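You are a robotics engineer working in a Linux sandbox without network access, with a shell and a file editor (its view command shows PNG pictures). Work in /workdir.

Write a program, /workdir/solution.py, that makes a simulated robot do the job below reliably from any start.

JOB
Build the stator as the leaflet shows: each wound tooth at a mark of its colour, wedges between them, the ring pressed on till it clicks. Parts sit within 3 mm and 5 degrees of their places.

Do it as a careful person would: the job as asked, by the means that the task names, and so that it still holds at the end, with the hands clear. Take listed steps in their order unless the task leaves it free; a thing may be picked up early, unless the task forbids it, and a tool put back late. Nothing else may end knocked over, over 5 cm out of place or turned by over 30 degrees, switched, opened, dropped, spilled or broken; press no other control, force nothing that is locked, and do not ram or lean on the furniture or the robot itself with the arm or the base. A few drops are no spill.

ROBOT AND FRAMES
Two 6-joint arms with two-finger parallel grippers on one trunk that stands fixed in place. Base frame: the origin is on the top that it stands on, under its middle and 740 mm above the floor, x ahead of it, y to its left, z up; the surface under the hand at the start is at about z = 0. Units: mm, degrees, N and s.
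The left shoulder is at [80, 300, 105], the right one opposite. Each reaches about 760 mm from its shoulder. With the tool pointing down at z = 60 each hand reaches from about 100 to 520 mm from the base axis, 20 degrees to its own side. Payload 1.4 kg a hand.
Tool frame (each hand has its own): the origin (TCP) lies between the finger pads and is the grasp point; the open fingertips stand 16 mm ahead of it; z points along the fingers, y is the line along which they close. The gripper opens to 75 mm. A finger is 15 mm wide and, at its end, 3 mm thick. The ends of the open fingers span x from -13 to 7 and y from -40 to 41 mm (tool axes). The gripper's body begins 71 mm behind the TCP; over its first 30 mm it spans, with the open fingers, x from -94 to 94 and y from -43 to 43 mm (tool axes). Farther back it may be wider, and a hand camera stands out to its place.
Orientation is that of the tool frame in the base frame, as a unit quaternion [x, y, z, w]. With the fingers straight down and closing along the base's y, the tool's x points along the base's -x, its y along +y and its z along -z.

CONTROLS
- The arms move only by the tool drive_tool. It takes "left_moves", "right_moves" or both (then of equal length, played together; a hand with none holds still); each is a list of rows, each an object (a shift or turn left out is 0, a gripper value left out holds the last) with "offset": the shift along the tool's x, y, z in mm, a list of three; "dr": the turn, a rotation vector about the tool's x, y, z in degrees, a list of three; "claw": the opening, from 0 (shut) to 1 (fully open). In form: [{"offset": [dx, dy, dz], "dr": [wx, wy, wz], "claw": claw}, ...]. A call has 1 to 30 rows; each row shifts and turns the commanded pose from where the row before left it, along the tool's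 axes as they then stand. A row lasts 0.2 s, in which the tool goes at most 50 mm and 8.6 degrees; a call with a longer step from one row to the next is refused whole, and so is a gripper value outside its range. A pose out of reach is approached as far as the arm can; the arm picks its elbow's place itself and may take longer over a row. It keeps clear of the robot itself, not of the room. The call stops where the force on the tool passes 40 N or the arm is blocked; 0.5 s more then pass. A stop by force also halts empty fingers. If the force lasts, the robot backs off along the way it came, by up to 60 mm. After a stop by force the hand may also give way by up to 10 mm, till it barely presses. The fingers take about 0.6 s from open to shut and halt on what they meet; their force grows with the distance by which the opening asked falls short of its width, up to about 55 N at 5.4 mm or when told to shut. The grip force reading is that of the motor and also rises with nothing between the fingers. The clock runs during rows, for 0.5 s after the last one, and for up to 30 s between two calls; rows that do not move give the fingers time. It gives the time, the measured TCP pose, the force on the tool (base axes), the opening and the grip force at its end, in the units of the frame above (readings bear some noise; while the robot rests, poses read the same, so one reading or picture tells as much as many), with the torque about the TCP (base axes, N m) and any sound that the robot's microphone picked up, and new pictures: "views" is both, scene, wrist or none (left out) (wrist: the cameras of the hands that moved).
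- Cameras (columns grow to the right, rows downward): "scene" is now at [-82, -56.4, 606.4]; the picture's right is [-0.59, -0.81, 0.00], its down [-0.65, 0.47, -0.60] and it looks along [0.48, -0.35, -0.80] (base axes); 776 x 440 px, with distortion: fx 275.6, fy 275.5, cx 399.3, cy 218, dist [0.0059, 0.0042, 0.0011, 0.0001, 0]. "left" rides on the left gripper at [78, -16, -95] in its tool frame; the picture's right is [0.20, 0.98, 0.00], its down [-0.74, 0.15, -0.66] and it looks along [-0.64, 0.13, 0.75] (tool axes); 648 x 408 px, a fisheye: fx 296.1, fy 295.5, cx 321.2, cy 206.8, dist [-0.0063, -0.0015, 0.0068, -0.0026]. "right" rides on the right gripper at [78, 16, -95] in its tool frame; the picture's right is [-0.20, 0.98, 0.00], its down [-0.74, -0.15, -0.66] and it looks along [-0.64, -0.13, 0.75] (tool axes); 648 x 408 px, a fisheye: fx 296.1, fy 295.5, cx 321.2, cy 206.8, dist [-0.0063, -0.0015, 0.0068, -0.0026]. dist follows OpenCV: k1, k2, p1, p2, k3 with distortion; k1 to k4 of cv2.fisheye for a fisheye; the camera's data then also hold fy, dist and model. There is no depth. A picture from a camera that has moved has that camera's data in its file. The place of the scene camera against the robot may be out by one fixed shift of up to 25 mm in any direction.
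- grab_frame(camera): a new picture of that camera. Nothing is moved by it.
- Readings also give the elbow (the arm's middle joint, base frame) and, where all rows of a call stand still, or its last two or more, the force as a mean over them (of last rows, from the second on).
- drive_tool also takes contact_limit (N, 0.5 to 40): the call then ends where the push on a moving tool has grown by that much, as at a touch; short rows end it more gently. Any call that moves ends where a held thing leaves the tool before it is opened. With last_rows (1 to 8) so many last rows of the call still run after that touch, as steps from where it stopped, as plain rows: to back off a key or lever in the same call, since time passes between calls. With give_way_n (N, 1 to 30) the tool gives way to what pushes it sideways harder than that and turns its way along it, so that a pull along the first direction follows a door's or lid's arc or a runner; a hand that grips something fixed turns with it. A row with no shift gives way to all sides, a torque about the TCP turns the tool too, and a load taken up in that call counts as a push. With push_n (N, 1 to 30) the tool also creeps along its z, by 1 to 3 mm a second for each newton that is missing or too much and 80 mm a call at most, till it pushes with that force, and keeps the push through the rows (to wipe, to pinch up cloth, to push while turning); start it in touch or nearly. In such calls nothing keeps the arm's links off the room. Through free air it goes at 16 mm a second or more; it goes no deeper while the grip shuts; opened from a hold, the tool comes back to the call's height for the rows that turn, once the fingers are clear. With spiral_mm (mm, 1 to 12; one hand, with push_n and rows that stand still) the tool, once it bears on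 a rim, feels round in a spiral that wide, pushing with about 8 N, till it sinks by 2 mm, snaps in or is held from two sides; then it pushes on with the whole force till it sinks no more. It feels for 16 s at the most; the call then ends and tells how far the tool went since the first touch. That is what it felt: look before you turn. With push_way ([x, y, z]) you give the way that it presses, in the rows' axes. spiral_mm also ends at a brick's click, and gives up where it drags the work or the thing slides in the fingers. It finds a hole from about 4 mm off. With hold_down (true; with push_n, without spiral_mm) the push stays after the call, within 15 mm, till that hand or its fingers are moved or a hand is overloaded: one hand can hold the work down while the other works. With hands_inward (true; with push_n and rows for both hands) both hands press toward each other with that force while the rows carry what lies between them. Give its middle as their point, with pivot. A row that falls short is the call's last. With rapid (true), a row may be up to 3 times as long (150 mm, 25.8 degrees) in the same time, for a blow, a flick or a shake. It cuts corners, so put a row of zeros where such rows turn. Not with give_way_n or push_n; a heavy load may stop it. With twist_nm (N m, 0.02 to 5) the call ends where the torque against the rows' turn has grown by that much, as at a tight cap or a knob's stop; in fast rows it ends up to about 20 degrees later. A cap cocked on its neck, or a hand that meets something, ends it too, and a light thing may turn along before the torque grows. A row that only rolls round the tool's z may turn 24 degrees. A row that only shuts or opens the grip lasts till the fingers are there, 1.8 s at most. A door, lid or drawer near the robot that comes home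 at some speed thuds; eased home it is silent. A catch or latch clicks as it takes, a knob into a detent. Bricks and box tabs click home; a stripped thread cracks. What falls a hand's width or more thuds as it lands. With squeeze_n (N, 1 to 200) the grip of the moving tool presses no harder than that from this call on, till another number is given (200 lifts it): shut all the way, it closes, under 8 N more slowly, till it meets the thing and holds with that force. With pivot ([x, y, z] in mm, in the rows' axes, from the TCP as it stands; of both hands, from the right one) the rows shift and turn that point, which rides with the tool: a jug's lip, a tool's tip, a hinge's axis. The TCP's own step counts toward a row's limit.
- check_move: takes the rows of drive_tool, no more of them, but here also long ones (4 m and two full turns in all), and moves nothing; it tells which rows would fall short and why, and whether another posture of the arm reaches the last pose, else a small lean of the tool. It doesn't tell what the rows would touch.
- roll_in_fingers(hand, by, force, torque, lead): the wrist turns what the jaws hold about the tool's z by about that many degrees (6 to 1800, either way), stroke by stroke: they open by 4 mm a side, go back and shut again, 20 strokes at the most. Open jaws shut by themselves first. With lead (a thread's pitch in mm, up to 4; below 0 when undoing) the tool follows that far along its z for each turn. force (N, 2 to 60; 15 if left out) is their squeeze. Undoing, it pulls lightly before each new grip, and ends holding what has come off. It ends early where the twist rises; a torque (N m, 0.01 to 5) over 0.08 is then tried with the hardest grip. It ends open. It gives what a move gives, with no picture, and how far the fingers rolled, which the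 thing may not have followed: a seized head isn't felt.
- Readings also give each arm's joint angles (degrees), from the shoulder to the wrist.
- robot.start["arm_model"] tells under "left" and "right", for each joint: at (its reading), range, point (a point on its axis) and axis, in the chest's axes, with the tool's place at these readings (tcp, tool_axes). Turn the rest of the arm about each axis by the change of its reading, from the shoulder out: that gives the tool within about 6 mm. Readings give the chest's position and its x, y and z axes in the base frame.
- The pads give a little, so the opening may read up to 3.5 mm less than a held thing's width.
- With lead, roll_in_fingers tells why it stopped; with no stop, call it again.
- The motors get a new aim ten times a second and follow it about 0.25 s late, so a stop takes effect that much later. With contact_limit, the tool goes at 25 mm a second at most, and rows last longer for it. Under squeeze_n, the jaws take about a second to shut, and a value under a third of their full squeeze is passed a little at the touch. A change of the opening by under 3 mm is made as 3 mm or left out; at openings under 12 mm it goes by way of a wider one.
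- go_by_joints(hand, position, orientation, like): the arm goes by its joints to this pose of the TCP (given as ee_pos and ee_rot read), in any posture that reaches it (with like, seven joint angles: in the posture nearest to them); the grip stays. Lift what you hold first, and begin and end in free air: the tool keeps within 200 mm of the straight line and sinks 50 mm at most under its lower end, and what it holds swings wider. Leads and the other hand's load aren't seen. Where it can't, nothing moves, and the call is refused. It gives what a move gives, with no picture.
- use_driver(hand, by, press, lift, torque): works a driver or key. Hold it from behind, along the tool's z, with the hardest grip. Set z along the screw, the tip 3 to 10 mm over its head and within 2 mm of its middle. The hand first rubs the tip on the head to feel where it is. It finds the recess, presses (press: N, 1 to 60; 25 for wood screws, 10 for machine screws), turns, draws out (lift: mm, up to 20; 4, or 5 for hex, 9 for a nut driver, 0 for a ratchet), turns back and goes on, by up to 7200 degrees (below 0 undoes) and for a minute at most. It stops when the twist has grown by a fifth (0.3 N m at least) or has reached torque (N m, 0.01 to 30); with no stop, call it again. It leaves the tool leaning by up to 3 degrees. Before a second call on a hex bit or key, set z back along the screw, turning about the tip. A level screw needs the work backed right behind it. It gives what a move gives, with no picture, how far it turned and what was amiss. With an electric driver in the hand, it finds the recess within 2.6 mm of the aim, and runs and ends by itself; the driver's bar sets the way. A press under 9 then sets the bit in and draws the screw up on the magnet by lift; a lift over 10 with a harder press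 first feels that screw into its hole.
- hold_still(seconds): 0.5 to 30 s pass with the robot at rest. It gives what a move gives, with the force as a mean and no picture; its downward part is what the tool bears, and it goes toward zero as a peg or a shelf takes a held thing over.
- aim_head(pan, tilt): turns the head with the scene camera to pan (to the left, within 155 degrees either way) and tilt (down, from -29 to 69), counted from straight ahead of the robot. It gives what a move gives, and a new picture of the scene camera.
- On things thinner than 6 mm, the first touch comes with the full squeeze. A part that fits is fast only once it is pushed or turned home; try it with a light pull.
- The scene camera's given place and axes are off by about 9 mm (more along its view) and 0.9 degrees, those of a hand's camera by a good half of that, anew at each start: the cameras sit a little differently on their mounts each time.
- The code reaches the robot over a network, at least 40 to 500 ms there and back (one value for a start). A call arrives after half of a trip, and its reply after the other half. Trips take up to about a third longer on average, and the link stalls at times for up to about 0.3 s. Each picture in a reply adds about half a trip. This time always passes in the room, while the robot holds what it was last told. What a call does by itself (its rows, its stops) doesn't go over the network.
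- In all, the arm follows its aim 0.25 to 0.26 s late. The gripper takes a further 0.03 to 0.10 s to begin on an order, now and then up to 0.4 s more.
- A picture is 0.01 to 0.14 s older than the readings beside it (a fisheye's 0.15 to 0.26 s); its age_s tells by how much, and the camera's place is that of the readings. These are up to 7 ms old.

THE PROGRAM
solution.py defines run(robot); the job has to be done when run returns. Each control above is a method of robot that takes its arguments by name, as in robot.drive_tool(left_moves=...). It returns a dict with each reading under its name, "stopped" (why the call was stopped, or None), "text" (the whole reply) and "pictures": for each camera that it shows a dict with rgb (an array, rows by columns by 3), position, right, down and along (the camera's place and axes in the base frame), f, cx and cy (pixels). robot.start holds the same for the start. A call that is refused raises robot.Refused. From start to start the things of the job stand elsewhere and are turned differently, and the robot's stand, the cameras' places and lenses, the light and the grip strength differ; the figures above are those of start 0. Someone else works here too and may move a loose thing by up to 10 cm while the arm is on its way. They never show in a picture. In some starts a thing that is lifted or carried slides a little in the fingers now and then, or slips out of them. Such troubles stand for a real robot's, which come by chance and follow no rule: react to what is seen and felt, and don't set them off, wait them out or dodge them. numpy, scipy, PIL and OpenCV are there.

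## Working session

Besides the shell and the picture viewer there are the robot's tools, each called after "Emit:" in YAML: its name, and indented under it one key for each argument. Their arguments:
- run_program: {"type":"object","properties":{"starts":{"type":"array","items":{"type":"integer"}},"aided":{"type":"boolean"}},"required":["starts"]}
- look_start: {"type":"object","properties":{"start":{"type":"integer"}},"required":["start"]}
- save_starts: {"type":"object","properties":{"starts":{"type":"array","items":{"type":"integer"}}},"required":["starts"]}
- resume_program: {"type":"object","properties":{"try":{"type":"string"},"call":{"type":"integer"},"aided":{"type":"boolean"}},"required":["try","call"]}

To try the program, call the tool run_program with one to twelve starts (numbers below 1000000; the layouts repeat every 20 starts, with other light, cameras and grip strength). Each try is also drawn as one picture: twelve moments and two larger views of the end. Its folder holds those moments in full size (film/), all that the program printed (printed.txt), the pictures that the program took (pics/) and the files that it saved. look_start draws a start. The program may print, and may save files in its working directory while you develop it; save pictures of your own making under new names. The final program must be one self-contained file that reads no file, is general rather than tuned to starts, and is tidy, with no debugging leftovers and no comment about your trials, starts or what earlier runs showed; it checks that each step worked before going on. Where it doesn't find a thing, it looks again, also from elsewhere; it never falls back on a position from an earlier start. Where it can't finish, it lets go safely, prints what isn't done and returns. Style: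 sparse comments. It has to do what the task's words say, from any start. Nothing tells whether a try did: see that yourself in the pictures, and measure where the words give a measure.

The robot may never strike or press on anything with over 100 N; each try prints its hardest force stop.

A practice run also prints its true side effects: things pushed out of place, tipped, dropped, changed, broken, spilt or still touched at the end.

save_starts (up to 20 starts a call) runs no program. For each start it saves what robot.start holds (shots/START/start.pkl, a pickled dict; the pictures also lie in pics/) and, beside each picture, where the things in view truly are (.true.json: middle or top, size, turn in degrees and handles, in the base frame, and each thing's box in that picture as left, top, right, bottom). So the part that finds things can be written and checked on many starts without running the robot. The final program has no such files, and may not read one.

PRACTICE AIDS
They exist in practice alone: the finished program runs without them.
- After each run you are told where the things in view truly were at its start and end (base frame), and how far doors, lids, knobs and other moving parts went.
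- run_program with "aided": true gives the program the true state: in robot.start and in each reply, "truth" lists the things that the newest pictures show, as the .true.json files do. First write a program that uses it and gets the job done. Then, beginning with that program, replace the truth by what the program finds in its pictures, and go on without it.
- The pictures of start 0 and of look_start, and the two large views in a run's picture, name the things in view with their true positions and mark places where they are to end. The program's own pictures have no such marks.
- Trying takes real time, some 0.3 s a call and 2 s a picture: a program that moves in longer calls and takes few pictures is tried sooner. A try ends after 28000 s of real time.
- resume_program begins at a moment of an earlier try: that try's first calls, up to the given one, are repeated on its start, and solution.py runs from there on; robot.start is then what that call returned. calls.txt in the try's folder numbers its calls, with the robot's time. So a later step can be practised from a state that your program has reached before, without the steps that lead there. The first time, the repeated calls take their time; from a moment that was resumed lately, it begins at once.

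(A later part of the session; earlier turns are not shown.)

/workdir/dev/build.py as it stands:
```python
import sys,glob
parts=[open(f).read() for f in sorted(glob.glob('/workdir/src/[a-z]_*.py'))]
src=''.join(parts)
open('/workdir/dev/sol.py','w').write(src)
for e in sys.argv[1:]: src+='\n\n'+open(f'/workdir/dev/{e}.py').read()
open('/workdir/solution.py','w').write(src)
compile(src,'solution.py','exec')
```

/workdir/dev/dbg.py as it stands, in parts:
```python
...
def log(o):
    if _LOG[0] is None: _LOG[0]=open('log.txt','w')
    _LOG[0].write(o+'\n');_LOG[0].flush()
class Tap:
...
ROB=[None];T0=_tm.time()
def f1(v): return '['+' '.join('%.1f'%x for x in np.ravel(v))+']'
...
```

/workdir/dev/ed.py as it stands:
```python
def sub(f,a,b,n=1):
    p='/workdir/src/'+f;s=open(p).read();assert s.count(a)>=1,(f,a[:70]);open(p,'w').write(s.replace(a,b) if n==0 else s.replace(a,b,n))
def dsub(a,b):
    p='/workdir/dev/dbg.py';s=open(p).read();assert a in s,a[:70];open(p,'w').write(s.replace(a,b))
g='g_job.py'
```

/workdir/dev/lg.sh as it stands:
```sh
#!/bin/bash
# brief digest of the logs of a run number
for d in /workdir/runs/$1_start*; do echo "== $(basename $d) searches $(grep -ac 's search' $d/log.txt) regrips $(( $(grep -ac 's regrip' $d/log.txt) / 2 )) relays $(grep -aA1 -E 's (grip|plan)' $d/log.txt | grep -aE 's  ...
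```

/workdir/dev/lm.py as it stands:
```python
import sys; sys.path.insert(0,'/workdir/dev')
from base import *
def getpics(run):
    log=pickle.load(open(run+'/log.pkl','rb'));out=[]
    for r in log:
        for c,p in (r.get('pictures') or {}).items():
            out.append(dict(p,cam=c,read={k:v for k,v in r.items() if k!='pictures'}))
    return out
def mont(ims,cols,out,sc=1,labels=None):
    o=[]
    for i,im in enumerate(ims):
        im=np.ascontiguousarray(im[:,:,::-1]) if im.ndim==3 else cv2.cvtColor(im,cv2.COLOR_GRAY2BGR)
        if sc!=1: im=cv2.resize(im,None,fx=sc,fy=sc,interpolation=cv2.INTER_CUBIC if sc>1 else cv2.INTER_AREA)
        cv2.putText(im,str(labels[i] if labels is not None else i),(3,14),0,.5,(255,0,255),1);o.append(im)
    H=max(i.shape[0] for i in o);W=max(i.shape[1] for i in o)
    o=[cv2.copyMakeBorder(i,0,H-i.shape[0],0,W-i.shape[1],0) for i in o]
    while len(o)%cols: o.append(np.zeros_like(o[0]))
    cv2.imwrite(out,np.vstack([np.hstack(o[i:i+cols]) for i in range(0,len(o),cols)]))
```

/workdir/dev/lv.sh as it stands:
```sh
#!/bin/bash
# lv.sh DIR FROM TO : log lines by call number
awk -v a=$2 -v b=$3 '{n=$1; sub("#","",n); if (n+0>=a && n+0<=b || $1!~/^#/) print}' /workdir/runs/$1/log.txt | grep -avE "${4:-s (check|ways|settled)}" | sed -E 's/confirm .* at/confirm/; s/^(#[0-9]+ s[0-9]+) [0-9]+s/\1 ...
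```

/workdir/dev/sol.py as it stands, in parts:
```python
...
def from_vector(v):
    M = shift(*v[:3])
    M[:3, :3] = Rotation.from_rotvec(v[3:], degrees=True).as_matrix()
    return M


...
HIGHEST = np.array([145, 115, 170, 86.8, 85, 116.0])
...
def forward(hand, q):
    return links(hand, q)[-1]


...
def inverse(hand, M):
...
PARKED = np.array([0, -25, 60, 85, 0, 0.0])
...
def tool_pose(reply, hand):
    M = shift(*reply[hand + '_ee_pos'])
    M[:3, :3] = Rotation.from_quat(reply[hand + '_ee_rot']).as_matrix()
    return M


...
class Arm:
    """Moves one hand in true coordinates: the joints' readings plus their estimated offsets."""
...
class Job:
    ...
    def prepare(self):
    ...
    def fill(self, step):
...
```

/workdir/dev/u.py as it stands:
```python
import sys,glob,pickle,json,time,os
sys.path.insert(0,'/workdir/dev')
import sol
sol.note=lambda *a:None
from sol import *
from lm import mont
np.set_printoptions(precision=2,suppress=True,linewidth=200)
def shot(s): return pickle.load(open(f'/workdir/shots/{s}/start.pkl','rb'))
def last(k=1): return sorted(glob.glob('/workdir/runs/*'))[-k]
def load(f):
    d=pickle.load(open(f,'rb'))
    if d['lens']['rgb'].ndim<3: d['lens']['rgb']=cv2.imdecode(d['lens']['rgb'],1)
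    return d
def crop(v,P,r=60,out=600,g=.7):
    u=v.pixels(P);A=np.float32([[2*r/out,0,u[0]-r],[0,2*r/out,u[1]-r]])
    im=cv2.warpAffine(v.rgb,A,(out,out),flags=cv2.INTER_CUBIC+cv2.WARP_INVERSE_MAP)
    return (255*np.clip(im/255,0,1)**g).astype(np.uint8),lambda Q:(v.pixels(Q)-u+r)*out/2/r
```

Emit:
run_program:
  starts: [61,63,64,69,70,71]
  aided: true

```text
start 61: the program ran to its end; ended at 1183 s after 582 calls; force stops 0; side effects: none; picture: runs/037_start61/film.png
truly, at the start (base frame, mm): red wound tooth middle [414.0, 222.0, 34.0], turned 6.0 degrees; yellow wound tooth middle [170.0, 260.0, 34.0], turned -17.0 degrees; blue wound tooth middle [426.0, 302.0, 34.0], turned -77.0 degrees; red wound tooth middle [250.0, 330.0, 34.0], turned -7.0 degrees; yellow wound tooth middle [214.0, 399.0, 34.0], turned 91.0 degrees; blue wound tooth middle [304.0, 424.0, 34.0], turned 15.0 degrees; red wound tooth middle [225.0, 148.0, 34.0], turned -35.0 degrees; yellow wound tooth middle [331.0, 306.0, 34.0], turned 4.0 degrees; blue wound tooth middle [309.0, 246.0, 34.0], turned -16.0 degrees; cream spacer wedge middle [210.0, -119.0, 45.0], turned -84.0 degrees; cream spacer wedge middle [215.0, -171.0, 45.0], turned -84.0 degrees; cream spacer wedge middle [220.0, -223.0, 45.0], turned -84.0 degrees; cream spacer wedge middle [250.0, -115.0, 45.0], turned -84.0 degrees; cream spacer wedge middle [255.0, -167.0, 45.0], turned -84.0 degrees; cream spacer wedge middle [260.0, -219.0, 45.0], turned -84.0 degrees; cream spacer wedge middle [289.0, -111.0, 45.0], turned -84.0 degrees
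truly, at the end (base frame, mm): red wound tooth middle [384.0, -11.0, 42.0], turned -57.0 degrees; yellow wound tooth middle [339.0, 7.0, 33.0], turned -65.0 degrees; blue wound tooth middle [414.0, 290.0, 34.0], turned -93.0 degrees; red wound tooth middle [385.0, 91.0, 42.0], turned 60.0 degrees; yellow wound tooth middle [344.0, 97.0, 42.0], turned 97.0 degrees; blue wound tooth middle [304.0, 424.0, 34.0], turned 15.0 degrees; red wound tooth middle [296.0, 41.0, 42.0], turned -176.0 degrees; yellow wound tooth middle [352.0, 57.0, 25.0], turned 90.0 degrees; blue wound tooth middle [291.0, 184.0, 34.0], turned -8.0 degrees; cream spacer wedge middle [210.0, -119.0, 45.0], turned -84.0 degrees; cream spacer wedge middle [215.0, -171.0, 45.0], turned -84.0 degrees; cream spacer wedge middle [220.0, -223.0, 45.0], turned -84.0 degrees; cream spacer wedge middle [250.0, -115.0, 45.0], turned -84.0 degrees; cream spacer wedge middle [255.0, -167.0, 45.0], turned -84.0 degrees; cream spacer wedge middle [260.0, -219.0, 45.0], turned -84.0 degrees; cream spacer wedge middle [289.0, -111.0, 45.0], turned -84.0 degrees
Not done: not every yellow tooth is in place

start 63: the program ran to its end; ended at 28 s after 23 calls; force stops 0; side effects: none; picture: runs/037_start63/film.png
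truly, at the start (base frame, mm): red wound tooth middle [433.0, -125.0, 34.0], turned -168.0 degrees; yellow wound tooth middle [121.0, -13.0, 34.0], turned 17.0 degrees; blue wound tooth middle [416.0, 13.0, 34.0], turned -14.0 degrees; red wound tooth middle [240.0, 9.0, 34.0], turned -6.0 degrees; yellow wound tooth middle [353.0, 112.0, 34.0], turned -21.0 degrees; blue wound tooth middle [280.0, 125.0, 34.0], turned 18.0 degrees; red wound tooth middle [125.0, -195.0, 34.0], turned 156.0 degrees; yellow wound tooth middle [254.0, -91.0, 34.0], turned -97.0 degrees; blue wound tooth middle [240.0, -163.0, 34.0], turned 35.0 degrees; cream spacer wedge middle [133.0, -447.0, 45.0], turned -62.0 degrees; cream spacer wedge middle [158.0, -493.0, 45.0], turned -62.0 degrees; cream spacer wedge middle [182.0, -539.0, 45.0], turned -62.0 degrees; cream spacer wedge middle [169.0, -428.0, 45.0], turned -62.0 degrees; cream spacer wedge middle [193.0, -474.0, 45.0], turned -62.0 degrees; cream spacer wedge middle [218.0, -520.0, 45.0], turned -62.0 degrees; cream spacer wedge middle [204.0, -410.0, 45.0], turned -62.0 degrees
truly, at the end (base frame, mm): red wound tooth middle [433.0, -125.0, 34.0], turned -168.0 degrees; yellow wound tooth middle [121.0, -13.0, 34.0], turned 17.0 degrees; blue wound tooth middle [416.0, 13.0, 34.0], turned -14.0 degrees; red wound tooth middle [240.0, 9.0, 34.0], turned -6.0 degrees; yellow wound tooth middle [353.0, 112.0, 34.0], turned -21.0 degrees; blue wound tooth middle [280.0, 125.0, 34.0], turned 18.0 degrees; red wound tooth middle [125.0, -195.0, 34.0], turned 156.0 degrees; yellow wound tooth middle [254.0, -91.0, 34.0], turned -97.0 degrees; blue wound tooth middle [240.0, -163.0, 34.0], turned 35.0 degrees; cream spacer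 wedge middle [158.0, -493.0, 45.0], turned -62.0 degrees; cream spacer wedge middle [182.0, -539.0, 45.0], turned -62.0 degrees; cream spacer wedge middle [169.0, -428.0, 45.0], turned -62.0 degrees; cream spacer wedge middle [193.0, -474.0, 45.0], turned -62.0 degrees; cream spacer wedge middle [218.0, -520.0, 45.0], turned -62.0 degrees; cream spacer wedge middle [204.0, -410.0, 45.0], turned -62.0 degrees; cream spacer wedge middle [228.0, -455.0, 45.0], turned -62.0 degrees
Not done: the way is blocked

start 64: the program ran to its end; ended at 1276 s after 727 calls; force stops 0; side effects: none; picture: runs/037_start64/film.png
truly, at the start (base frame, mm): red wound tooth middle [391.0, 170.0, 34.0], turned 7.0 degrees; yellow wound tooth middle [170.0, 321.0, 34.0], turned 15.0 degrees; blue wound tooth middle [395.0, 327.0, 34.0], turned -13.0 degrees; red wound tooth middle [272.0, 309.0, 34.0], turned -9.0 degrees; yellow wound tooth middle [272.0, 420.0, 34.0], turned -20.0 degrees; blue wound tooth middle [459.0, 367.0, 34.0], turned -114.0 degrees; red wound tooth middle [228.0, 215.0, 34.0], turned 174.0 degrees; yellow wound tooth middle [418.0, 231.0, 34.0], turned 9.0 degrees; blue wound tooth middle [317.0, 191.0, 34.0], turned -23.0 degrees; cream spacer wedge middle [185.0, -152.0, 45.0], turned -81.0 degrees; cream spacer wedge middle [193.0, -204.0, 45.0], turned -81.0 degrees; cream spacer wedge middle [201.0, -255.0, 45.0], turned -81.0 degrees; cream spacer wedge middle [224.0, -146.0, 45.0], turned -81.0 degrees; cream spacer wedge middle [232.0, -198.0, 45.0], turned -81.0 degrees; cream spacer wedge middle [240.0, -249.0, 45.0], turned -81.0 degrees; cream spacer wedge middle [264.0, -140.0, 45.0], turned -81.0 degrees
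truly, at the end (base frame, mm): red wound tooth middle [383.0, -11.0, 42.0], turned -56.0 degrees; yellow wound tooth middle [410.0, 21.0, 42.0], turned -22.0 degrees; blue wound tooth middle [410.0, 60.0, 42.0], turned 20.0 degrees; red wound tooth middle [383.0, 91.0, 42.0], turned 57.0 degrees; yellow wound tooth middle [310.0, 2.0, 42.0], turned -140.0 degrees; blue wound tooth middle [310.0, 78.0, 42.0], turned 141.0 degrees; red wound tooth middle [296.0, 41.0, 42.0], turned -177.0 degrees; yellow wound tooth middle [344.0, 98.0, 42.0], turned 100.0 degrees; blue wound tooth middle [276.0, 128.0, 20.0], turned -46.0 degrees; cream spacer wedge middle [185.0, -152.0, 45.0], turned -81.0 degrees; cream spacer wedge middle [193.0, -204.0, 45.0], turned -81.0 degrees; cream spacer wedge middle [201.0, -255.0, 45.0], turned -81.0 degrees; cream spacer wedge middle [224.0, -146.0, 45.0], turned -81.0 degrees; cream spacer wedge middle [232.0, -198.0, 45.0], turned -81.0 degrees; cream spacer wedge middle [240.0, -249.0, 45.0], turned -81.0 degrees; cream spacer wedge middle [264.0, -140.0, 45.0], turned -81.0 degrees
Not done: not every blue tooth is in place

start 69: the program ran to its end; ended at 2068 s after 3815 calls; force stops 0; side effects: none; picture: runs/037_start69/film.png
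truly, at the start (base frame, mm): red wound tooth middle [464.0, 248.0, 34.0], turned -18.0 degrees; yellow wound tooth middle [166.0, 438.0, 34.0], turned 47.0 degrees; blue wound tooth middle [410.0, 405.0, 34.0], turned 13.0 degrees; red wound tooth middle [150.0, 331.0, 34.0], turned 15.0 degrees; yellow wound tooth middle [329.0, 519.0, 34.0], turned 8.0 degrees; blue wound tooth middle [450.0, 487.0, 34.0], turned -9.0 degrees; red wound tooth middle [261.0, 314.0, 34.0], turned -23.0 degrees; yellow wound tooth middle [293.0, 417.0, 34.0], turned -68.0 degrees; blue wound tooth middle [447.0, 345.0, 34.0], turned 12.0 degrees; cream spacer wedge middle [189.0, -37.0, 45.0], turned -116.0 degrees; cream spacer wedge middle [167.0, -84.0, 45.0], turned -116.0 degrees; cream spacer wedge middle [144.0, -131.0, 45.0], turned -116.0 degrees; cream spacer wedge middle [225.0, -54.0, 45.0], turned -116.0 degrees; cream spacer wedge middle [203.0, -101.0, 45.0], turned -116.0 degrees; cream spacer wedge middle [181.0, -148.0, 45.0], turned -116.0 degrees; cream spacer wedge middle [261.0, -72.0, 45.0], turned -116.0 degrees
truly, at the end (base frame, mm): red wound tooth middle [384.0, 191.0, 42.0], turned 60.0 degrees; yellow wound tooth middle [166.0, 438.0, 34.0], turned 47.0 degrees; blue wound tooth middle [410.0, 405.0, 34.0], turned 13.0 degrees; red wound tooth middle [150.0, 331.0, 34.0], turned 15.0 degrees; yellow wound tooth middle [329.0, 519.0, 34.0], turned 8.0 degrees; blue wound tooth middle [450.0, 487.0, 34.0], turned -9.0 degrees; red wound tooth middle [296.0, 141.0, 42.0], turned -176.0 degrees; yellow wound tooth middle [293.0, 417.0, 34.0], turned -68.0 degrees; blue wound tooth middle [447.0, 345.0, 34.0], turned 12.0 degrees; cream spacer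 wedge middle [189.0, -37.0, 45.0], turned -116.0 degrees; cream spacer wedge middle [167.0, -84.0, 45.0], turned -116.0 degrees; cream spacer wedge middle [144.0, -131.0, 45.0], turned -116.0 degrees; cream spacer wedge middle [225.0, -54.0, 45.0], turned -116.0 degrees; cream spacer wedge middle [203.0, -101.0, 45.0], turned -116.0 degrees; cream spacer wedge middle [181.0, -148.0, 45.0], turned -116.0 degrees; cream spacer wedge middle [261.0, -72.0, 45.0], turned -116.0 degrees
Not done: not every red tooth is in place

start 70: the program ran to its end; ended at 714 s after 699 calls; force stops 0; side effects: none; picture: runs/037_start70/film.png
truly, at the start (base frame, mm): red wound tooth middle [436.0, 280.0, 34.0], turned -4.0 degrees; yellow wound tooth middle [153.0, 446.0, 34.0], turned 22.0 degrees; blue wound tooth middle [462.0, 358.0, 34.0], turned 35.0 degrees; red wound tooth middle [161.0, 310.0, 34.0], turned -105.0 degrees; yellow wound tooth middle [320.0, 512.0, 34.0], turned -49.0 degrees; blue wound tooth middle [464.0, 510.0, 34.0], turned -13.0 degrees; red wound tooth middle [293.0, 254.0, 34.0], turned -4.0 degrees; yellow wound tooth middle [277.0, 436.0, 34.0], turned -29.0 degrees; blue wound tooth middle [378.0, 379.0, 34.0], turned 115.0 degrees; cream spacer wedge middle [104.0, 14.0, 45.0], turned -86.0 degrees; cream spacer wedge middle [107.0, -38.0, 45.0], turned -86.0 degrees; cream spacer wedge middle [111.0, -90.0, 45.0], turned -86.0 degrees; cream spacer wedge middle [144.0, 17.0, 45.0], turned -86.0 degrees; cream spacer wedge middle [147.0, -35.0, 45.0], turned -86.0 degrees; cream spacer wedge middle [151.0, -87.0, 45.0], turned -86.0 degrees; cream spacer wedge middle [183.0, 20.0, 45.0], turned -86.0 degrees
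truly, at the end (base frame, mm): red wound tooth middle [384.0, 191.0, 42.0], turned 60.0 degrees; yellow wound tooth middle [345.0, 198.0, 42.0], turned 100.0 degrees; blue wound tooth middle [410.0, 161.0, 42.0], turned 20.0 degrees; red wound tooth middle [384.0, 89.0, 42.0], turned -60.0 degrees; yellow wound tooth middle [310.0, 102.0, 42.0], turned -140.0 degrees; blue wound tooth middle [344.0, 82.0, 42.0], turned -100.0 degrees; red wound tooth middle [297.0, 140.0, 42.0], turned 180.0 degrees; yellow wound tooth middle [411.0, 120.0, 42.0], turned -20.0 degrees; blue wound tooth middle [310.0, 178.0, 42.0], turned 140.0 degrees; cream spacer wedge middle [365.0, 198.0, 47.0], turned 80.0 degrees; cream spacer wedge middle [303.0, 159.0, 47.0], turned 160.0 degrees; cream spacer wedge middle [400.0, 178.0, 47.0], turned 39.0 degrees; cream spacer wedge middle [326.0, 189.0, 47.0], turned 121.0 degrees; cream spacer wedge middle [325.0, 89.0, 47.0], turned -119.0 degrees; cream spacer wedge middle [365.0, 82.0, 47.0], turned -80.0 degrees; cream spacer wedge middle [302.0, 120.0, 47.0], turned -160.0 degrees

start 71: the program ran to its end; ended at 645 s after 546 calls; force stops 0; side effects: none; picture: runs/037_start71/film.png
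truly, at the start (base frame, mm): red wound tooth middle [323.0, 163.0, 34.0], turned -33.0 degrees; yellow wound tooth middle [225.0, 395.0, 34.0], turned 19.0 degrees; blue wound tooth middle [419.0, 315.0, 34.0], turned 4.0 degrees; red wound tooth middle [164.0, 283.0, 34.0], turned 5.0 degrees; yellow wound tooth middle [281.0, 328.0, 34.0], turned -13.0 degrees; blue wound tooth middle [402.0, 433.0, 34.0], turned -11.0 degrees; red wound tooth middle [222.0, 205.0, 34.0], turned 26.0 degrees; yellow wound tooth middle [409.0, 250.0, 34.0], turned -140.0 degrees; blue wound tooth middle [403.0, 156.0, 34.0], turned 13.0 degrees; cream spacer wedge middle [146.0, -76.0, 45.0], turned -54.0 degrees; cream spacer wedge middle [176.0, -118.0, 45.0], turned -54.0 degrees; cream spacer wedge middle [207.0, -160.0, 45.0], turned -54.0 degrees; cream spacer wedge middle [178.0, -53.0, 45.0], turned -54.0 degrees; cream spacer wedge middle [208.0, -95.0, 45.0], turned -54.0 degrees; cream spacer wedge middle [239.0, -137.0, 45.0], turned -54.0 degrees; cream spacer wedge middle [210.0, -29.0, 45.0], turned -54.0 degrees
truly, at the end (base frame, mm): red wound tooth middle [297.0, 40.0, 42.0], turned 179.0 degrees; yellow wound tooth middle [345.0, 98.0, 42.0], turned 100.0 degrees; blue wound tooth middle [410.0, 61.0, 42.0], turned 19.0 degrees; red wound tooth middle [384.0, 91.0, 42.0], turned 60.0 degrees; yellow wound tooth middle [410.0, 19.0, 42.0], turned -20.0 degrees; blue wound tooth middle [345.0, -18.0, 42.0], turned -100.0 degrees; red wound tooth middle [385.0, -11.0, 42.0], turned -61.0 degrees; yellow wound tooth middle [310.0, 2.0, 42.0], turned -140.0 degrees; blue wound tooth middle [310.0, 78.0, 42.0], turned 140.0 degrees; cream spacer wedge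 middle [327.0, 90.0, 47.0], turned 120.0 degrees; cream spacer wedge middle [302.0, 20.0, 47.0], turned -161.0 degrees; cream spacer wedge middle [326.0, -10.0, 47.0], turned -120.0 degrees; cream spacer wedge middle [303.0, 59.0, 47.0], turned 160.0 degrees; cream spacer wedge middle [398.0, 77.0, 47.0], turned 40.0 degrees; cream spacer wedge middle [365.0, -16.0, 47.0], turned -81.0 degrees; cream spacer wedge middle [365.0, 98.0, 47.0], turned 80.0 degrees
```

```bash
cd /workdir; dev/lg.sh 037
```

```text
== 037_start61 searches 126 regrips 0 relays 0 
   #142 right hand out of reach, approached as far as the arm can: row 1 (row 1: joint 4 at its end (1 is at the shoulder); short by 24.0 mm and 3.0 degrees)
   #164 left hand out of reach, approached as far as the arm can: row 7 (row 7: the arm would meet the other arm; short by 23.0 mm and 1.0 degrees) | the left forearm leant on something, up 
   #165 left hand out of reach, approached as far as the arm can: row 1 (row 1: the arm would meet the other arm; short by 30.0 mm and 3.0 degrees) | the left forearm leant on something, up 
#166 s21 trouble the way is blocked @[387.2 63.4 159.5]
   #167 left hand out of reach, approached as far as the arm can: row 1 (row 1: the arm would meet the other arm; short by 13.0 mm and 8.0 degrees) | the left forearm leant on something, up 
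   #168 left hand out of reach, approached as far as the arm can: row 1 (row 1: the arm would meet the other arm; short by 13.0 mm and 8.0 degrees) | the left forearm leant on something, up 
#169 s22 trouble the way is blocked @[387.3 63.2 159.6]
   #170 the left forearm leant on something, up to 10 N
   #171 left hand out of reach, approached as far as the arm can: row 1 (row 1: the arm would meet the other arm; short by 15.0 mm and 6.0 degrees) | the left forearm leant on something, up 
   #172 left hand out of reach, approached as far as the arm can: row 1 (row 1: the arm would meet the other arm; short by 36.0 mm and 7.0 degrees) | the left forearm leant on something, up 
   #174 left hand out of reach, approached as far as the arm can: row 5 (row 5: the arm would meet the other arm; short by 39.0 mm and 6.0 degrees) | the left forearm leant on something, up 
   #183 left hand out of reach, approached as far as the arm can: row 8 (row 8: the arm would meet the other arm; short by 16.0 mm and 1.0 degrees) | the left forearm leant on something, up 
== 037_start63 searches 0 regrips 0 relays 0 
   #20 right hand out of reach, approached as far as the arm can: row 7 (row 7: joint 4 at its end (1 is at the shoulder); short by 3.0 mm and 4.0 degrees)
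   #21 right hand out of reach, approached as far as the arm can: row 3 (row 3: joint 4 at its end (1 is at the shoulder); short by 4.0 mm and 7.0 degrees)
#22 s0 end filled [0, 0, 0, 0, 0] clicked False t 24 teeth in 0
== 037_start64 searches 145 regrips 0 relays 1 
   #261 heard: thud | stopped in row 4 (left hand): the held thing left the tool; the commanded pose is now the measured one
#262 s24 trouble the yellow tooth has slipped out @[260.6 55.8 164.1]
   #285 the right tool went since the first touch: [-3.4, 0.5, -1.5]
   #297 the right tool went since the first touch: [-5.6, 10.7, -0.7]
   #311 the right tool went since the first touch: [-1.9, -0.5, -1.0]
#313 s34 trouble the yellow tooth does not go in @[400.7 11.5 102.9]
   #390 stopped in row 6 (left hand): the held thing left the tool; the commanded pose is now the measured one
#391 s50 trouble the blue tooth has slipped out @[306.0 195.3 145.6]
#393 s51 trouble no way to bring a blue tooth to its place @
#394 s52 trouble no way to bring a blue tooth to its place @
#437 s70 trouble no way to bring a blue tooth to its place @[252.3 -509.0 284.7]
#473 s88 trouble no way to bring a blue tooth to its place @[246.1 498.4 293.0]
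== 037_start69 searches 160 regrips 0 relays 0 
#233 s10 trouble no way to bring a red tooth to its place @
#423 s11 trouble no way to bring a red tooth to its place @
#772 s29 trouble no way to bring a red tooth to its place @
#1073 s47 trouble no way to bring a red tooth to its place @
#1373 s65 trouble no way to bring a red tooth to its place @
#1706 s83 trouble no way to bring a red tooth to its place @
#2159 s102 trouble no way to bring a red tooth to its place @
#2463 s120 trouble no way to bring a red tooth to its place @
#2824 s138 trouble no way to bring a red tooth to its place @
#3189 s156 trouble no way to bring a red tooth to its place @
#3509 s174 trouble no way to bring a red tooth to its place @
#3814 s192 trouble no way to bring a red tooth to its place @
== 037_start70 searches 0 regrips 1 relays 1 press 12
#699 s84 end filled [3, 3, 3, 9, 1] clicked True t 713  tooth min [-0.8 -0.8 0.0 -0.0 0.0] max [0.7 0.8 0.0 -0.0 0.0] wedge min [-2.1 -0.5 0.0 -1.0 0.0] max [1.9 0.7 0.0 1.0 0.0]
== 037_start71 searches 0 regrips 0 relays 1 press 8
   #524 the right tool went since the first touch: [0.1, 0.4, -1.1]
#546 s82 end filled [3, 3, 3, 9, 1] clicked True t 645  tooth min [-0.7 -1.1 0.0 -1.1 0.0] max [0.3 0.9 0.0 -0.1 0.0] wedge min [-1.9 -0.7 0.0 -1.1 0.0] max [1.4 0.7 0.0 -0.1 1.0]
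```

```bash
cd /workdir
dev/lv.sh 037_start61 120 168 "s (check|ways|settled|sight|down)" 230; echo; dev/lv.sh 037_start63 0 30 xx 250
```

```text
   #142 right hand out of reach, approached as far as the arm can: row 1 (row 1: joint 4 at its end (1 is at the shoulder); short by 24.0 mm and 3.0 degrees)
#143 s18 plan yellow tooth [169.4 260.7] left w38 cost 7.3 roll 77 tilt 11 -> seat -80
#145 s19 inspect 0.56 [164.5 262.3 -3.5] yaw -19 tilt 1 moved 4
#151 s19 plan yellow tooth [165.7 261.9] left w38 cost 9.3 roll 63 tilt 15 -> seat -80
#153 s20 inspect 0.52 [163.5 260.0 -3.8] yaw -19 tilt 1 moved 3
#158 s20 plan yellow tooth [164.8 259.7] left w38 cost 7.3 roll 75 tilt 11 -> seat -80
#161 s20 grip w 38.2 off [-1.0 -5.2 -2.4]
   #164 left hand out of reach, approached as far as the arm can: row 7 (row 7: the arm would meet the other arm; short by 23.0 mm and 1.0 degrees) | the left forearm leant on something, up to 6 N
   #165 left hand out of reach, approached as far as the arm can: row 1 (row 1: the arm would meet the other arm; short by 30.0 mm and 3.0 degrees) | the left forearm leant on something, up to 7 N
#166 s21 trouble the way is blocked @[387.2 63.4 159.5]
   #167 left hand out of reach, approached as far as the arm can: row 1 (row 1: the arm would meet the other arm; short by 13.0 mm and 8.0 degrees) | the left forearm leant on something, up to 9 N
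   #168 left hand out of reach, approached as far as the arm can: row 1 (row 1: the arm would meet the other arm; short by 13.0 mm and 8.0 degrees) | the left forearm leant on something, up to 10 N

   #20 right hand out of reach, approached as far as the arm can: row 7 (row 7: joint 4 at its end (1 is at the shoulder); short by 3.0 mm and 4.0 degrees)
   #21 right hand out of reach, approached as far as the arm can: row 3 (row 3: joint 4 at its end (1 is at the shoulder); short by 4.0 mm and 7.0 degrees)
#22 s0 end filled [0, 0, 0, 0, 0] clicked False t 24 teeth in 0
```

```bash
cd /workdir; sed -n '/^#11[0-9] /,/#142/p' runs/037_start61/log.txt | cut -c1-200 | tail -12; sed -n 136,146p runs/037_start61/calls.txt; head -c 600 runs/037_start63/calls.txt; ls runs/037_start63 runs/037_start63/pics; cat runs/037_start63/log.txt | cut -c1-200
```

```text
#124 s18 197s check left hand would fall short: row 18, 19 (row 18: the arm would meet the robot's body; short by 5.0 mm and 0.0 degrees; another posture of the arm reach
#125 s18 197s check left hand would fall short: row 6, 7, 15, 16, 17, 18, 19, 20 (row 6: the arm would meet the robot's body; short by 10.0 mm and 1.0 degrees; another po
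#126 s18 198s check left hand would fall short: row 18, 19, 20 (row 18: the arm would meet the robot's body; short by 6.0 mm and 0.0 degrees; another posture of the arm r
#127 s18 198s check left hand would fall short: row 17, 18, 19 (row 17: the arm would meet the robot's body; short by 14.0 mm and 1.0 degrees; another posture of the arm 
#128 s18 198s check left hand would fall short: row 19, 20 (row 19: the arm would meet the robot's body; short by 17.0 mm and 2.0 degrees; another posture of the arm reac
#129 s18 199s check left hand would fall short: row 8, 9, 17, 18, 19, 20, 21, 22, 23 (row 8: the arm would meet the robot's body; short by 3.0 mm and 0.0 degrees; another
#130 s18 199s check left hand would fall short: row 17, 18, 19, 20, 21 (row 17: the arm would meet the robot's body; short by 18.0 mm and 1.0 degrees; another posture of 
#131 s18 200s check left hand would fall short: row 19 (row 19: the arm would meet the robot's body; short by 12.0 mm and 1.0 degrees; another posture of the arm reaches 
#132 s18 200s check left hand would fall short: row 6, 7, 15, 16, 17, 18, 19, 20, 21 (row 6: the arm would meet the robot's body; short by 7.0 mm and 0.0 degrees; another
#133 s18 200s check left hand would fall short: row 19, 20 (row 19: the arm would meet the robot's body; short by 18.0 mm and 0.0 degrees; another posture of the arm reac
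#141 s18 214s check right hand would fall short: row 5, 6, 7, 8, 15, 16, 17, 18 (row 5: the arm would meet the other arm; short by 11.0 mm and 0.0 degrees; another postur
   #142 right hand out of reach, approached as far as the arm can: row 1 (row 1: joint 4 at its end (1 is at the shoulder); short by 24.0 mm and 3.0 degrees)
136 162.5 s grab_frame
137 165.6 s drive_tool
138 165.8 s grab_frame
139 168.7 s drive_tool
140 168.9 s grab_frame
141 169.5 s check_move
142 170.4 s drive_tool
143 170.7 s check_move
144 175.0 s drive_tool
145 175.2 s grab_frame
146 176.9 s check_move
1 1.2 s drive_tool
2 1.3 s grab_frame
3 2.5 s drive_tool
4 2.6 s grab_frame
5 4.2 s drive_tool
6 4.3 s grab_frame
7 7.1 s drive_tool
8 8.4 s drive_tool
9 8.5 s grab_frame
10 9.6 s drive_tool
11 9.8 s grab_frame
12 10.9 s drive_tool
13 11.0 s grab_frame
14 13.9 s drive_tool
15 14.0 s grab_frame
16 17.5 s drive_tool
17 17.6 s grab_frame
18 20.4 s drive_tool
19 20.6 s grab_frame
20 23.0 s drive_tool
21 24.2 s drive_tool
22 24.4 s grab_frame
23 28.0 s drive_tool
runs/037_start63:
calls.txt
film
film.png
log.txt
pics
printed.txt
solution.py

runs/037_start63/pics:
000_left.json
000_left.png
000_right.json
000_right.png
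000_scene.json
000_scene.png
002_left.json
002_left.png
004_left.json
004_left.png
006_left.json
006_left.png
010_right.json
010_right.png
012_right.json
012_right.png
014_right.json
014_right.png
017_scene.json
017_scene.png
019_right.json
019_right.png
022_right.json
022_right.png
025_scene.json
025_scene.png
   #20 right hand out of reach, approached as far as the arm can: row 7 (row 7: joint 4 at its end (1 is at the shoulder); short by 3.0 mm and 4.0 degrees)
   #21 right hand out of reach, approached as far as the arm can: row 3 (row 3: joint 4 at its end (1 is at the shoulder); short by 4.0 mm and 7.0 degrees)
#22 s0 26s end filled [0, 0, 0, 0, 0] clicked False t 24 teeth in 0
```

```bash
cd /workdir/dev; export OMP_NUM_THREADS=1; cat > t3.py <<'E'
from u import *
for s in (0,1,3,4,9,16):
    d=shot(s)
    for h in('right',):
        j=np.array(d[h+'_joint angles']);q=inverse(h,tool_pose(d,h))
        print(s,h,q-[j[0],j[1],j[3],j[4],90-j[5],-j[6]],[x['range'] for x in d['arm_model'][h]['joints']] if isinstance(d['arm_model'][h],dict) and 'joints' in d['arm_model'][h] else list(d['arm_model'][h]),d['chest position'])
for f in ('037_start63/pics/019_right','037_start63/pics/022_right'):
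    print({k:v for k,v in json.load(open('../runs/'+f+'.json')).items() if k in('position','along','age_s')})
E
python t3.py
```

```text
0 right [ 0.    0.01  0.04 -0.03  0.07 -0.01] ['at', 'range', 'point', 'axis', 'slides', 'tcp', 'tool_axes'] [0.1, -0.0, 105.0]
1 right [ 0.06 -0.05  0.03 -0.   -0.05  0.02] ['at', 'range', 'point', 'axis', 'slides', 'tcp', 'tool_axes'] [0.1, 0.0, 105.1]
3 right [ 0.01 -0.06  0.07 -0.04 -0.03  0.12] ['at', 'range', 'point', 'axis', 'slides', 'tcp', 'tool_axes'] [-0.0, -0.1, 105.1]
4 right [ 0.04  0.12 -0.09  0.08 -0.02 -0.07] ['at', 'range', 'point', 'axis', 'slides', 'tcp', 'tool_axes'] [-0.1, 0.1, 105.0]
9 right [-0.02  0.04 -0.09  0.09 -0.05 -0.07] ['at', 'range', 'point', 'axis', 'slides', 'tcp', 'tool_axes'] [-0.0, -0.0, 105.0]
16 right [ 0.01  0.03 -0.1   0.07  0.07 -0.02] ['at', 'range', 'point', 'axis', 'slides', 'tcp', 'tool_axes'] [0.0, 0.0, 105.3]
{'position': [322.9, -173.1, 282.5], 'along': [0.2602, -0.6083, -0.7499], 'age_s': 0.208}
{'position': [269.7, -256.6, 272.8], 'along': [0.7451, -0.0223, -0.6665], 'age_s': 0.213}
```

```bash
cd /workdir; python - <<'E'
import pickle
d=pickle.load(open('shots/0/start.pkl','rb'));print(d['arm_model']['right']['range'])
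E
cat > dev/x_pitch.py <<'E'
_mv=Arm.move
def mv(s,path,*a,**k):
    rows,aim,way=s.rows(path);M=forward(s.hand,s.q+s.lag);P=[]
    for r in rows: M=M@from_vector(np.r_[r['offset'],r['dr']]);P.append(inverse(s.hand,M)[3])
    log('from %s lag %s'%(f1(s.q),f1(s.lag)))
    for q in path: log('   via %s'%f1(q))
    log('   pitches %s'%f1(P))
    r=_mv(s,path,*a,**k);log('   got %s %s'%(f1(s.q),s.reply[s.hand+'_joint angles']));return r
def run(robot):
    ROB[0]=Tap(robot);Arm.move=mv;job=Job(ROB[0])
    try: job.prepare()
    except Trouble as t: log(str(t))
E
python dev/build.py dbg x_pitch
```

```text
[[-148.0, 173.0], [-88.0, 118.0], [0.0, 0.0], [2.0, 175.0], [-88.0, 88.0], [2.0, 178.0], [-118.0, 118.0]]
```

Emit:
run_program:
  starts: [63]
  aided: true

```text
start 63: the program ran to its end; ended at 25 s after 21 calls; force stops 0; side effects: none; picture: runs/038_start63/film.png
truly, at the start (base frame, mm): red wound tooth middle [433.0, -125.0, 34.0], turned -168.0 degrees; yellow wound tooth middle [121.0, -13.0, 34.0], turned 17.0 degrees; blue wound tooth middle [416.0, 13.0, 34.0], turned -14.0 degrees; red wound tooth middle [240.0, 9.0, 34.0], turned -6.0 degrees; yellow wound tooth middle [353.0, 112.0, 34.0], turned -21.0 degrees; blue wound tooth middle [280.0, 125.0, 34.0], turned 18.0 degrees; red wound tooth middle [125.0, -195.0, 34.0], turned 156.0 degrees; yellow wound tooth middle [254.0, -91.0, 34.0], turned -97.0 degrees; blue wound tooth middle [240.0, -163.0, 34.0], turned 35.0 degrees; cream spacer wedge middle [133.0, -447.0, 45.0], turned -62.0 degrees; cream spacer wedge middle [158.0, -493.0, 45.0], turned -62.0 degrees; cream spacer wedge middle [182.0, -539.0, 45.0], turned -62.0 degrees; cream spacer wedge middle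 [169.0, -428.0, 45.0], turned -62.0 degrees; cream spacer wedge middle [193.0, -474.0, 45.0], turned -62.0 degrees; cream spacer wedge middle [218.0, -520.0, 45.0], turned -62.0 degrees; cream spacer wedge middle [204.0, -410.0, 45.0], turned -62.0 degrees
truly, at the end (base frame, mm): red wound tooth middle [433.0, -125.0, 34.0], turned -168.0 degrees; yellow wound tooth middle [121.0, -13.0, 34.0], turned 17.0 degrees; blue wound tooth middle [416.0, 13.0, 34.0], turned -14.0 degrees; red wound tooth middle [240.0, 9.0, 34.0], turned -6.0 degrees; yellow wound tooth middle [353.0, 112.0, 34.0], turned -21.0 degrees; blue wound tooth middle [280.0, 125.0, 34.0], turned 18.0 degrees; red wound tooth middle [125.0, -195.0, 34.0], turned 156.0 degrees; yellow wound tooth middle [254.0, -91.0, 34.0], turned -97.0 degrees; blue wound tooth middle [240.0, -163.0, 34.0], turned 35.0 degrees; cream spacer wedge middle [133.0, -447.0, 45.0], turned -62.0 degrees; cream spacer wedge middle [158.0, -493.0, 45.0], turned -62.0 degrees; cream spacer wedge middle [182.0, -539.0, 45.0], turned -62.0 degrees; cream spacer wedge middle [193.0, -474.0, 45.0], turned -62.0 degrees; cream spacer wedge middle [218.0, -520.0, 45.0], turned -62.0 degrees; cream spacer wedge middle [204.0, -410.0, 45.0], turned -62.0 degrees; black locking ring middle [511.0, -478.0, 8.0], turned -73.0 degrees
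```

```bash
cd /workdir; tail -32 runs/038_start63/log.txt | cut -c1-200
```

```text
from [-0.5 24.6 76.4 79.5 -0.5 0.5] lag [0.0 0.0 0.0 0.0 0.0 0.0]
   via [-0.5 -25.0 60.0 85.0 0.0 0.3]
   via [0.0 -25.0 60.0 85.0 0.0 0.0]
   pitches [80.2 80.9 81.5 82.2 82.8 83.5 84.1 84.8 85.4 85.4]
   got [0.1 -25.5 59.9 84.8 0.4 -0.3] [-0.2, -25.6, 0.0, 60.1, 84.7, 90.4, -0.2]
from [0.6 24.6 73.7 81.5 0.6 -0.4] lag [0.0 0.0 0.0 0.0 0.0 0.0]
   via [0.6 -25.0 60.0 85.0 0.0 -0.2]
   via [0.0 -25.0 60.0 85.0 0.0 0.0]
   pitches [82.0 82.4 82.8 83.3 83.7 84.1 84.6 85.0 85.4 85.4]
   got [0.8 -25.5 59.5 86.0 -1.8 -0.1] [0.7, -25.5, 0.0, 59.5, 86.0, 91.7, 0.1]
from [0.8 -25.5 59.5 86.0 -1.8 -0.1] lag [-0.3 -0.7 -0.5 0.4 -0.4 0.4]
   via [0.2 -25.0 60.0 85.0 0.0 -31.3]
   via [0.2 5.6 83.7 86.5 -0.0 -62.5]
   pitches [85.9 85.5 85.0 84.6 84.9 85.2 85.4 85.7 86.0 86.3 86.6 86.9]
   got [0.9 7.0 82.3 85.4 1.7 -63.1] [0.9, 7.0, 0.0, 82.3, 85.4, 88.4, 63.1]
from [0.9 7.0 82.3 85.4 1.7 -63.1] lag [-0.3 0.7 0.5 0.4 0.4 -0.4]
   via [8.1 11.2 76.5 86.3 0.1 1.3]
   pitches [85.9 86.0 86.1 86.2 86.3 86.4 86.5 86.6 86.7]
   got [8.4 11.4 76.7 85.1 -0.4 1.5] [8.5, 11.6, 0.0, 76.6, 85.2, 90.5, -1.4]
from [8.4 11.4 76.7 85.1 -0.4 1.5] lag [0.3 0.7 -0.5 0.4 -0.4 0.4]
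   via [16.3 6.7 81.9 86.3 0.0 63.6]
   pitches [85.6 85.8 85.9 86.0 86.2 86.3 86.4 86.6 86.7]
   #20 right hand out of reach, approached as far as the arm can: row 7 (row 7: joint 4 at its end (1 is at the shoulder); short by 4.0 mm and 8.0 degrees)
   got [13.7 8.3 80.5 85.6 -0.1 43.0] [13.7, 8.3, 0.0, 80.6, 85.6, 90.2, -43.0]
from [13.7 8.3 80.5 85.6 -0.1 43.0] lag [0.0 -0.0 0.0 0.0 0.0 0.0]
   via [16.3 6.7 81.9 86.3 0.0 63.6]
   pitches [86.0 86.3 86.7]
   #21 right hand out of reach, approached as far as the arm can: row 3 (row 3: joint 4 at its end (1 is at the shoulder); short by 3.0 mm and 4.0 degrees)
   got [16.2 5.6 83.3 85.8 0.1 60.1] [16.2, 5.6, 0.0, 83.4, 85.8, 89.9, -60.1]
the way is blocked
```

```bash
cd /workdir; cat > dev/x_pitch.py <<'E'
_mv=Arm.move;_dr=Arm.drive;D=[]
def dr(s,rows,**k):
    if not hasattr(s,'cmd'): s.cmd=forward(s.hand,s.q)
    for r in rows: s.cmd=s.cmd@from_vector(np.r_[r['offset'],r.get('dr',[0,0,0])])
    try: return _dr(s,rows,**k)
    finally:
        if s.reply['stopped'] or 'out of reach' in s.reply['text'] or k: log('RESET '+s.reply['text'][:300]);s.cmd=forward(s.hand,s.q);D.append(None)
def mv(s,path,*a,**k):
    rows,aim,way=s.rows(path);q0=s.q;c0=inverse(s.hand,s.cmd)
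    r=_mv(s,path,*a,**k)
    D.append(dict(hand=s.hand,q0=q0,c0=c0,path=path,way=way,q=s.q,c=inverse(s.hand,s.cmd),held=s.held is not None,F=s.reply[s.hand+'_ft_force'],n=len(rows)));_pk.dump(D,open('lags.pkl','wb'));return r
def run(robot):
    ROB[0]=Tap(robot);Arm.move=mv;Arm.drive=dr;HIGHEST[3]=84.5;PARKED[3]=84;job=Job(ROB[0])
    try: job.prepare();job.fill(job.steps[0])
    except Trouble as t: log(str(t))
E
python dev/build.py dbg x_pitch
```

```text
(no output)
```

Emit:
run_program:
  starts: [63,61]
  aided: true

```text
start 63: the program ran to its end; ended at 1747 s after 5263 calls; force stops 0; side effects: none; picture: runs/039_start63/film.png
truly, at the start (base frame, mm): red wound tooth middle [433.0, -125.0, 34.0], turned -168.0 degrees; yellow wound tooth middle [121.0, -13.0, 34.0], turned 17.0 degrees; blue wound tooth middle [416.0, 13.0, 34.0], turned -14.0 degrees; red wound tooth middle [240.0, 9.0, 34.0], turned -6.0 degrees; yellow wound tooth middle [353.0, 112.0, 34.0], turned -21.0 degrees; blue wound tooth middle [280.0, 125.0, 34.0], turned 18.0 degrees; red wound tooth middle [125.0, -195.0, 34.0], turned 156.0 degrees; yellow wound tooth middle [254.0, -91.0, 34.0], turned -97.0 degrees; blue wound tooth middle [240.0, -163.0, 34.0], turned 35.0 degrees; cream spacer wedge middle [133.0, -447.0, 45.0], turned -62.0 degrees; cream spacer wedge middle [158.0, -493.0, 45.0], turned -62.0 degrees; cream spacer wedge middle [182.0, -539.0, 45.0], turned -62.0 degrees; cream spacer wedge middle [169.0, -428.0, 45.0], turned -62.0 degrees; cream spacer wedge middle [193.0, -474.0, 45.0], turned -62.0 degrees; cream spacer wedge middle [218.0, -520.0, 45.0], turned -62.0 degrees; cream spacer wedge middle [204.0, -410.0,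 45.0], turned -62.0 degrees
truly, at the end (base frame, mm): red wound tooth middle [296.0, -259.0, 42.0], turned -176.0 degrees; yellow wound tooth middle [121.0, -13.0, 34.0], turned 17.0 degrees; blue wound tooth middle [416.0, 13.0, 34.0], turned -14.0 degrees; red wound tooth middle [384.0, -311.0, 42.0], turned -58.0 degrees; yellow wound tooth middle [353.0, 112.0, 34.0], turned -21.0 degrees; blue wound tooth middle [280.0, 125.0, 34.0], turned 18.0 degrees; red wound tooth middle [125.0, -195.0, 34.0], turned 156.0 degrees; yellow wound tooth middle [254.0, -91.0, 34.0], turned -97.0 degrees; blue wound tooth middle [240.0, -163.0, 34.0], turned 35.0 degrees; cream spacer wedge middle [133.0, -447.0, 45.0], turned -62.0 degrees; cream spacer wedge middle [158.0, -493.0, 45.0], turned -62.0 degrees; cream spacer wedge middle [182.0, -539.0, 45.0], turned -62.0 degrees; cream spacer wedge middle [169.0, -428.0, 45.0], turned -62.0 degrees; cream spacer wedge middle [193.0, -474.0, 45.0], turned -62.0 degrees; cream spacer wedge middle [218.0, -520.0, 45.0], turned -62.0 degrees; cream spacer wedge middle [204.0, -410.0, 45.0], turned -62.0 degrees

start 61: the program ran to its end; ended at 127 s after 91 calls; force stops 0; side effects: none; picture: runs/039_start61/film.png
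truly, at the start (base frame, mm): red wound tooth middle [414.0, 222.0, 34.0], turned 6.0 degrees; yellow wound tooth middle [170.0, 260.0, 34.0], turned -17.0 degrees; blue wound tooth middle [426.0, 302.0, 34.0], turned -77.0 degrees; red wound tooth middle [250.0, 330.0, 34.0], turned -7.0 degrees; yellow wound tooth middle [214.0, 399.0, 34.0], turned 91.0 degrees; blue wound tooth middle [304.0, 424.0, 34.0], turned 15.0 degrees; red wound tooth middle [225.0, 148.0, 34.0], turned -35.0 degrees; yellow wound tooth middle [331.0, 306.0, 34.0], turned 4.0 degrees; blue wound tooth middle [309.0, 246.0, 34.0], turned -16.0 degrees; cream spacer wedge middle [210.0, -119.0, 45.0], turned -84.0 degrees; cream spacer wedge middle [215.0, -171.0, 45.0], turned -84.0 degrees; cream spacer wedge middle [220.0, -223.0, 45.0], turned -84.0 degrees; cream spacer wedge middle [250.0, -115.0, 45.0], turned -84.0 degrees; cream spacer wedge middle [255.0, -167.0, 45.0], turned -84.0 degrees; cream spacer wedge middle [260.0, -219.0, 45.0], turned -84.0 degrees; cream spacer wedge middle [289.0, -111.0, 45.0], turned -84.0 degrees
truly, at the end (base frame, mm): red wound tooth middle [384.0, 91.0, 42.0], turned 60.0 degrees; yellow wound tooth middle [170.0, 260.0, 34.0], turned -17.0 degrees; red wound tooth middle [385.0, -10.0, 42.0], turned -63.0 degrees; yellow wound tooth middle [214.0, 399.0, 34.0], turned 91.0 degrees; blue wound tooth middle [304.0, 424.0, 34.0], turned 15.0 degrees; red wound tooth middle [296.0, 40.0, 42.0], turned -179.0 degrees; blue wound tooth middle [309.0, 246.0, 34.0], turned -16.0 degrees; cream spacer wedge middle [210.0, -119.0, 45.0], turned -84.0 degrees; cream spacer wedge middle [215.0, -171.0, 45.0], turned -84.0 degrees; cream spacer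 wedge middle [220.0, -223.0, 45.0], turned -84.0 degrees; cream spacer wedge middle [250.0, -115.0, 45.0], turned -84.0 degrees; cream spacer wedge middle [255.0, -167.0, 45.0], turned -84.0 degrees; cream spacer wedge middle [260.0, -219.0, 45.0], turned -84.0 degrees; cream spacer wedge middle [289.0, -111.0, 45.0], turned -84.0 degrees; cream spacer wedge middle [295.0, -163.0, 45.0], turned -84.0 degrees; cream spacer wedge middle [300.0, -215.0, 45.0], turned -84.0 degrees
```

```bash
cd /workdir/dev; dev=1; ./lg.sh 039; grep -a RESET ../runs/039*/log.txt | cut -c1-200; cat > t4.py <<'E'
from u import *
for s in (63,61):
    D=[d for d in pickle.load(open(f'../runs/039_start{s}/lags.pkl','rb')) if d]
    print(s,len(D))
    for j in range(6):
        o=''
        for big in (1,0):
          for w in (1,-1):
            L=[(d['c']-d['q'])[j] for d in D if d['way'][j]==w and (abs((d['q']-([d['q0']]+list(d['path']))[-2])[j])>2)==big and abs(d['F'][2])<6]
            o+='  %s%+d n%3d %5.2f sd %.2f'%('big' if big else 'sm',w,len(L),np.mean(L),np.std(L))
        print(j,o)
E
python t4.py
```

```text
== 039_start61 searches 0 regrips 0 relays 0 
== 039_start63 searches 150 regrips 0 relays 0 
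#764 s10 trouble no way to bring a red tooth to its place @
#1140 s11 trouble no way to bring a red tooth to its place @
#1552 s27 trouble no way to bring a red tooth to its place @
#1964 s43 trouble no way to bring a red tooth to its place @
#2379 s59 trouble no way to bring a red tooth to its place @
#2791 s75 trouble no way to bring a red tooth to its place @
#3203 s91 trouble no way to bring a red tooth to its place @
#3615 s107 trouble no way to bring a red tooth to its place @
#4027 s123 trouble no way to bring a red tooth to its place @
#4439 s139 trouble no way to bring a red tooth to its place @
#4851 s155 trouble no way to bring a red tooth to its place @
#5263 s171 trouble no way to bring a red tooth to its place @
63 250
0   big+1 n107 -0.14 sd 0.93  big-1 n103 -0.98 sd 0.96  sm+1 n 14  0.05 sd 0.23  sm-1 n 19 -0.28 sd 0.31
1   big+1 n 68  0.50 sd 0.39  big-1 n 64 -0.24 sd 0.47  sm+1 n 41  0.25 sd 0.40  sm-1 n 68 -0.45 sd 0.33
2   big+1 n 76  0.27 sd 0.55  big-1 n 71 -0.77 sd 0.79  sm+1 n 42  0.01 sd 0.42  sm-1 n 56 -0.45 sd 0.50
3   big+1 n  8  0.45 sd 0.51  big-1 n 18 -0.15 sd 0.36  sm+1 n102  0.48 sd 0.41  sm-1 n110 -0.07 sd 0.34
4   big+1 n 27  0.68 sd 1.16  big-1 n 32  0.74 sd 1.49  sm+1 n 83  0.42 sd 0.84  sm-1 n 88  0.14 sd 0.68
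5   big+1 n 98  0.84 sd 0.49  big-1 n108 -0.06 sd 0.45  sm+1 n 18  0.01 sd 0.38  sm-1 n 13 -0.11 sd 0.26
61 50
0   big+1 n  5  0.33 sd 0.28  big-1 n  4 -0.25 sd 0.10  sm+1 n 11  0.03 sd 0.56  sm-1 n 18 -0.15 sd 0.15
1   big+1 n  8  0.32 sd 0.31  big-1 n  3 -0.65 sd 0.27  sm+1 n 13  0.38 sd 0.27  sm-1 n 11 -0.83 sd 0.51
2   big+1 n 13  0.32 sd 0.35  big-1 n  9 -0.84 sd 0.26  sm+1 n 14  0.03 sd 0.30  sm-1 n 12 -0.68 sd 0.52
3   big+1 n  4  0.43 sd 0.12  big-1 n 10 -0.37 sd 0.40  sm+1 n 12  0.31 sd 0.39  sm-1 n  7 -0.20 sd 0.41
4   big+1 n  1  0.65 sd 0.00  big-1 n  1 -0.24 sd 0.00  sm+1 n 14  0.47 sd 0.68  sm-1 n 11 -0.06 sd 0.37
5   big+1 n  5  0.37 sd 0.07  big-1 n  6 -0.50 sd 0.17  sm+1 n  8  0.36 sd 0.22  sm-1 n  5 -0.12 sd 0.39
```

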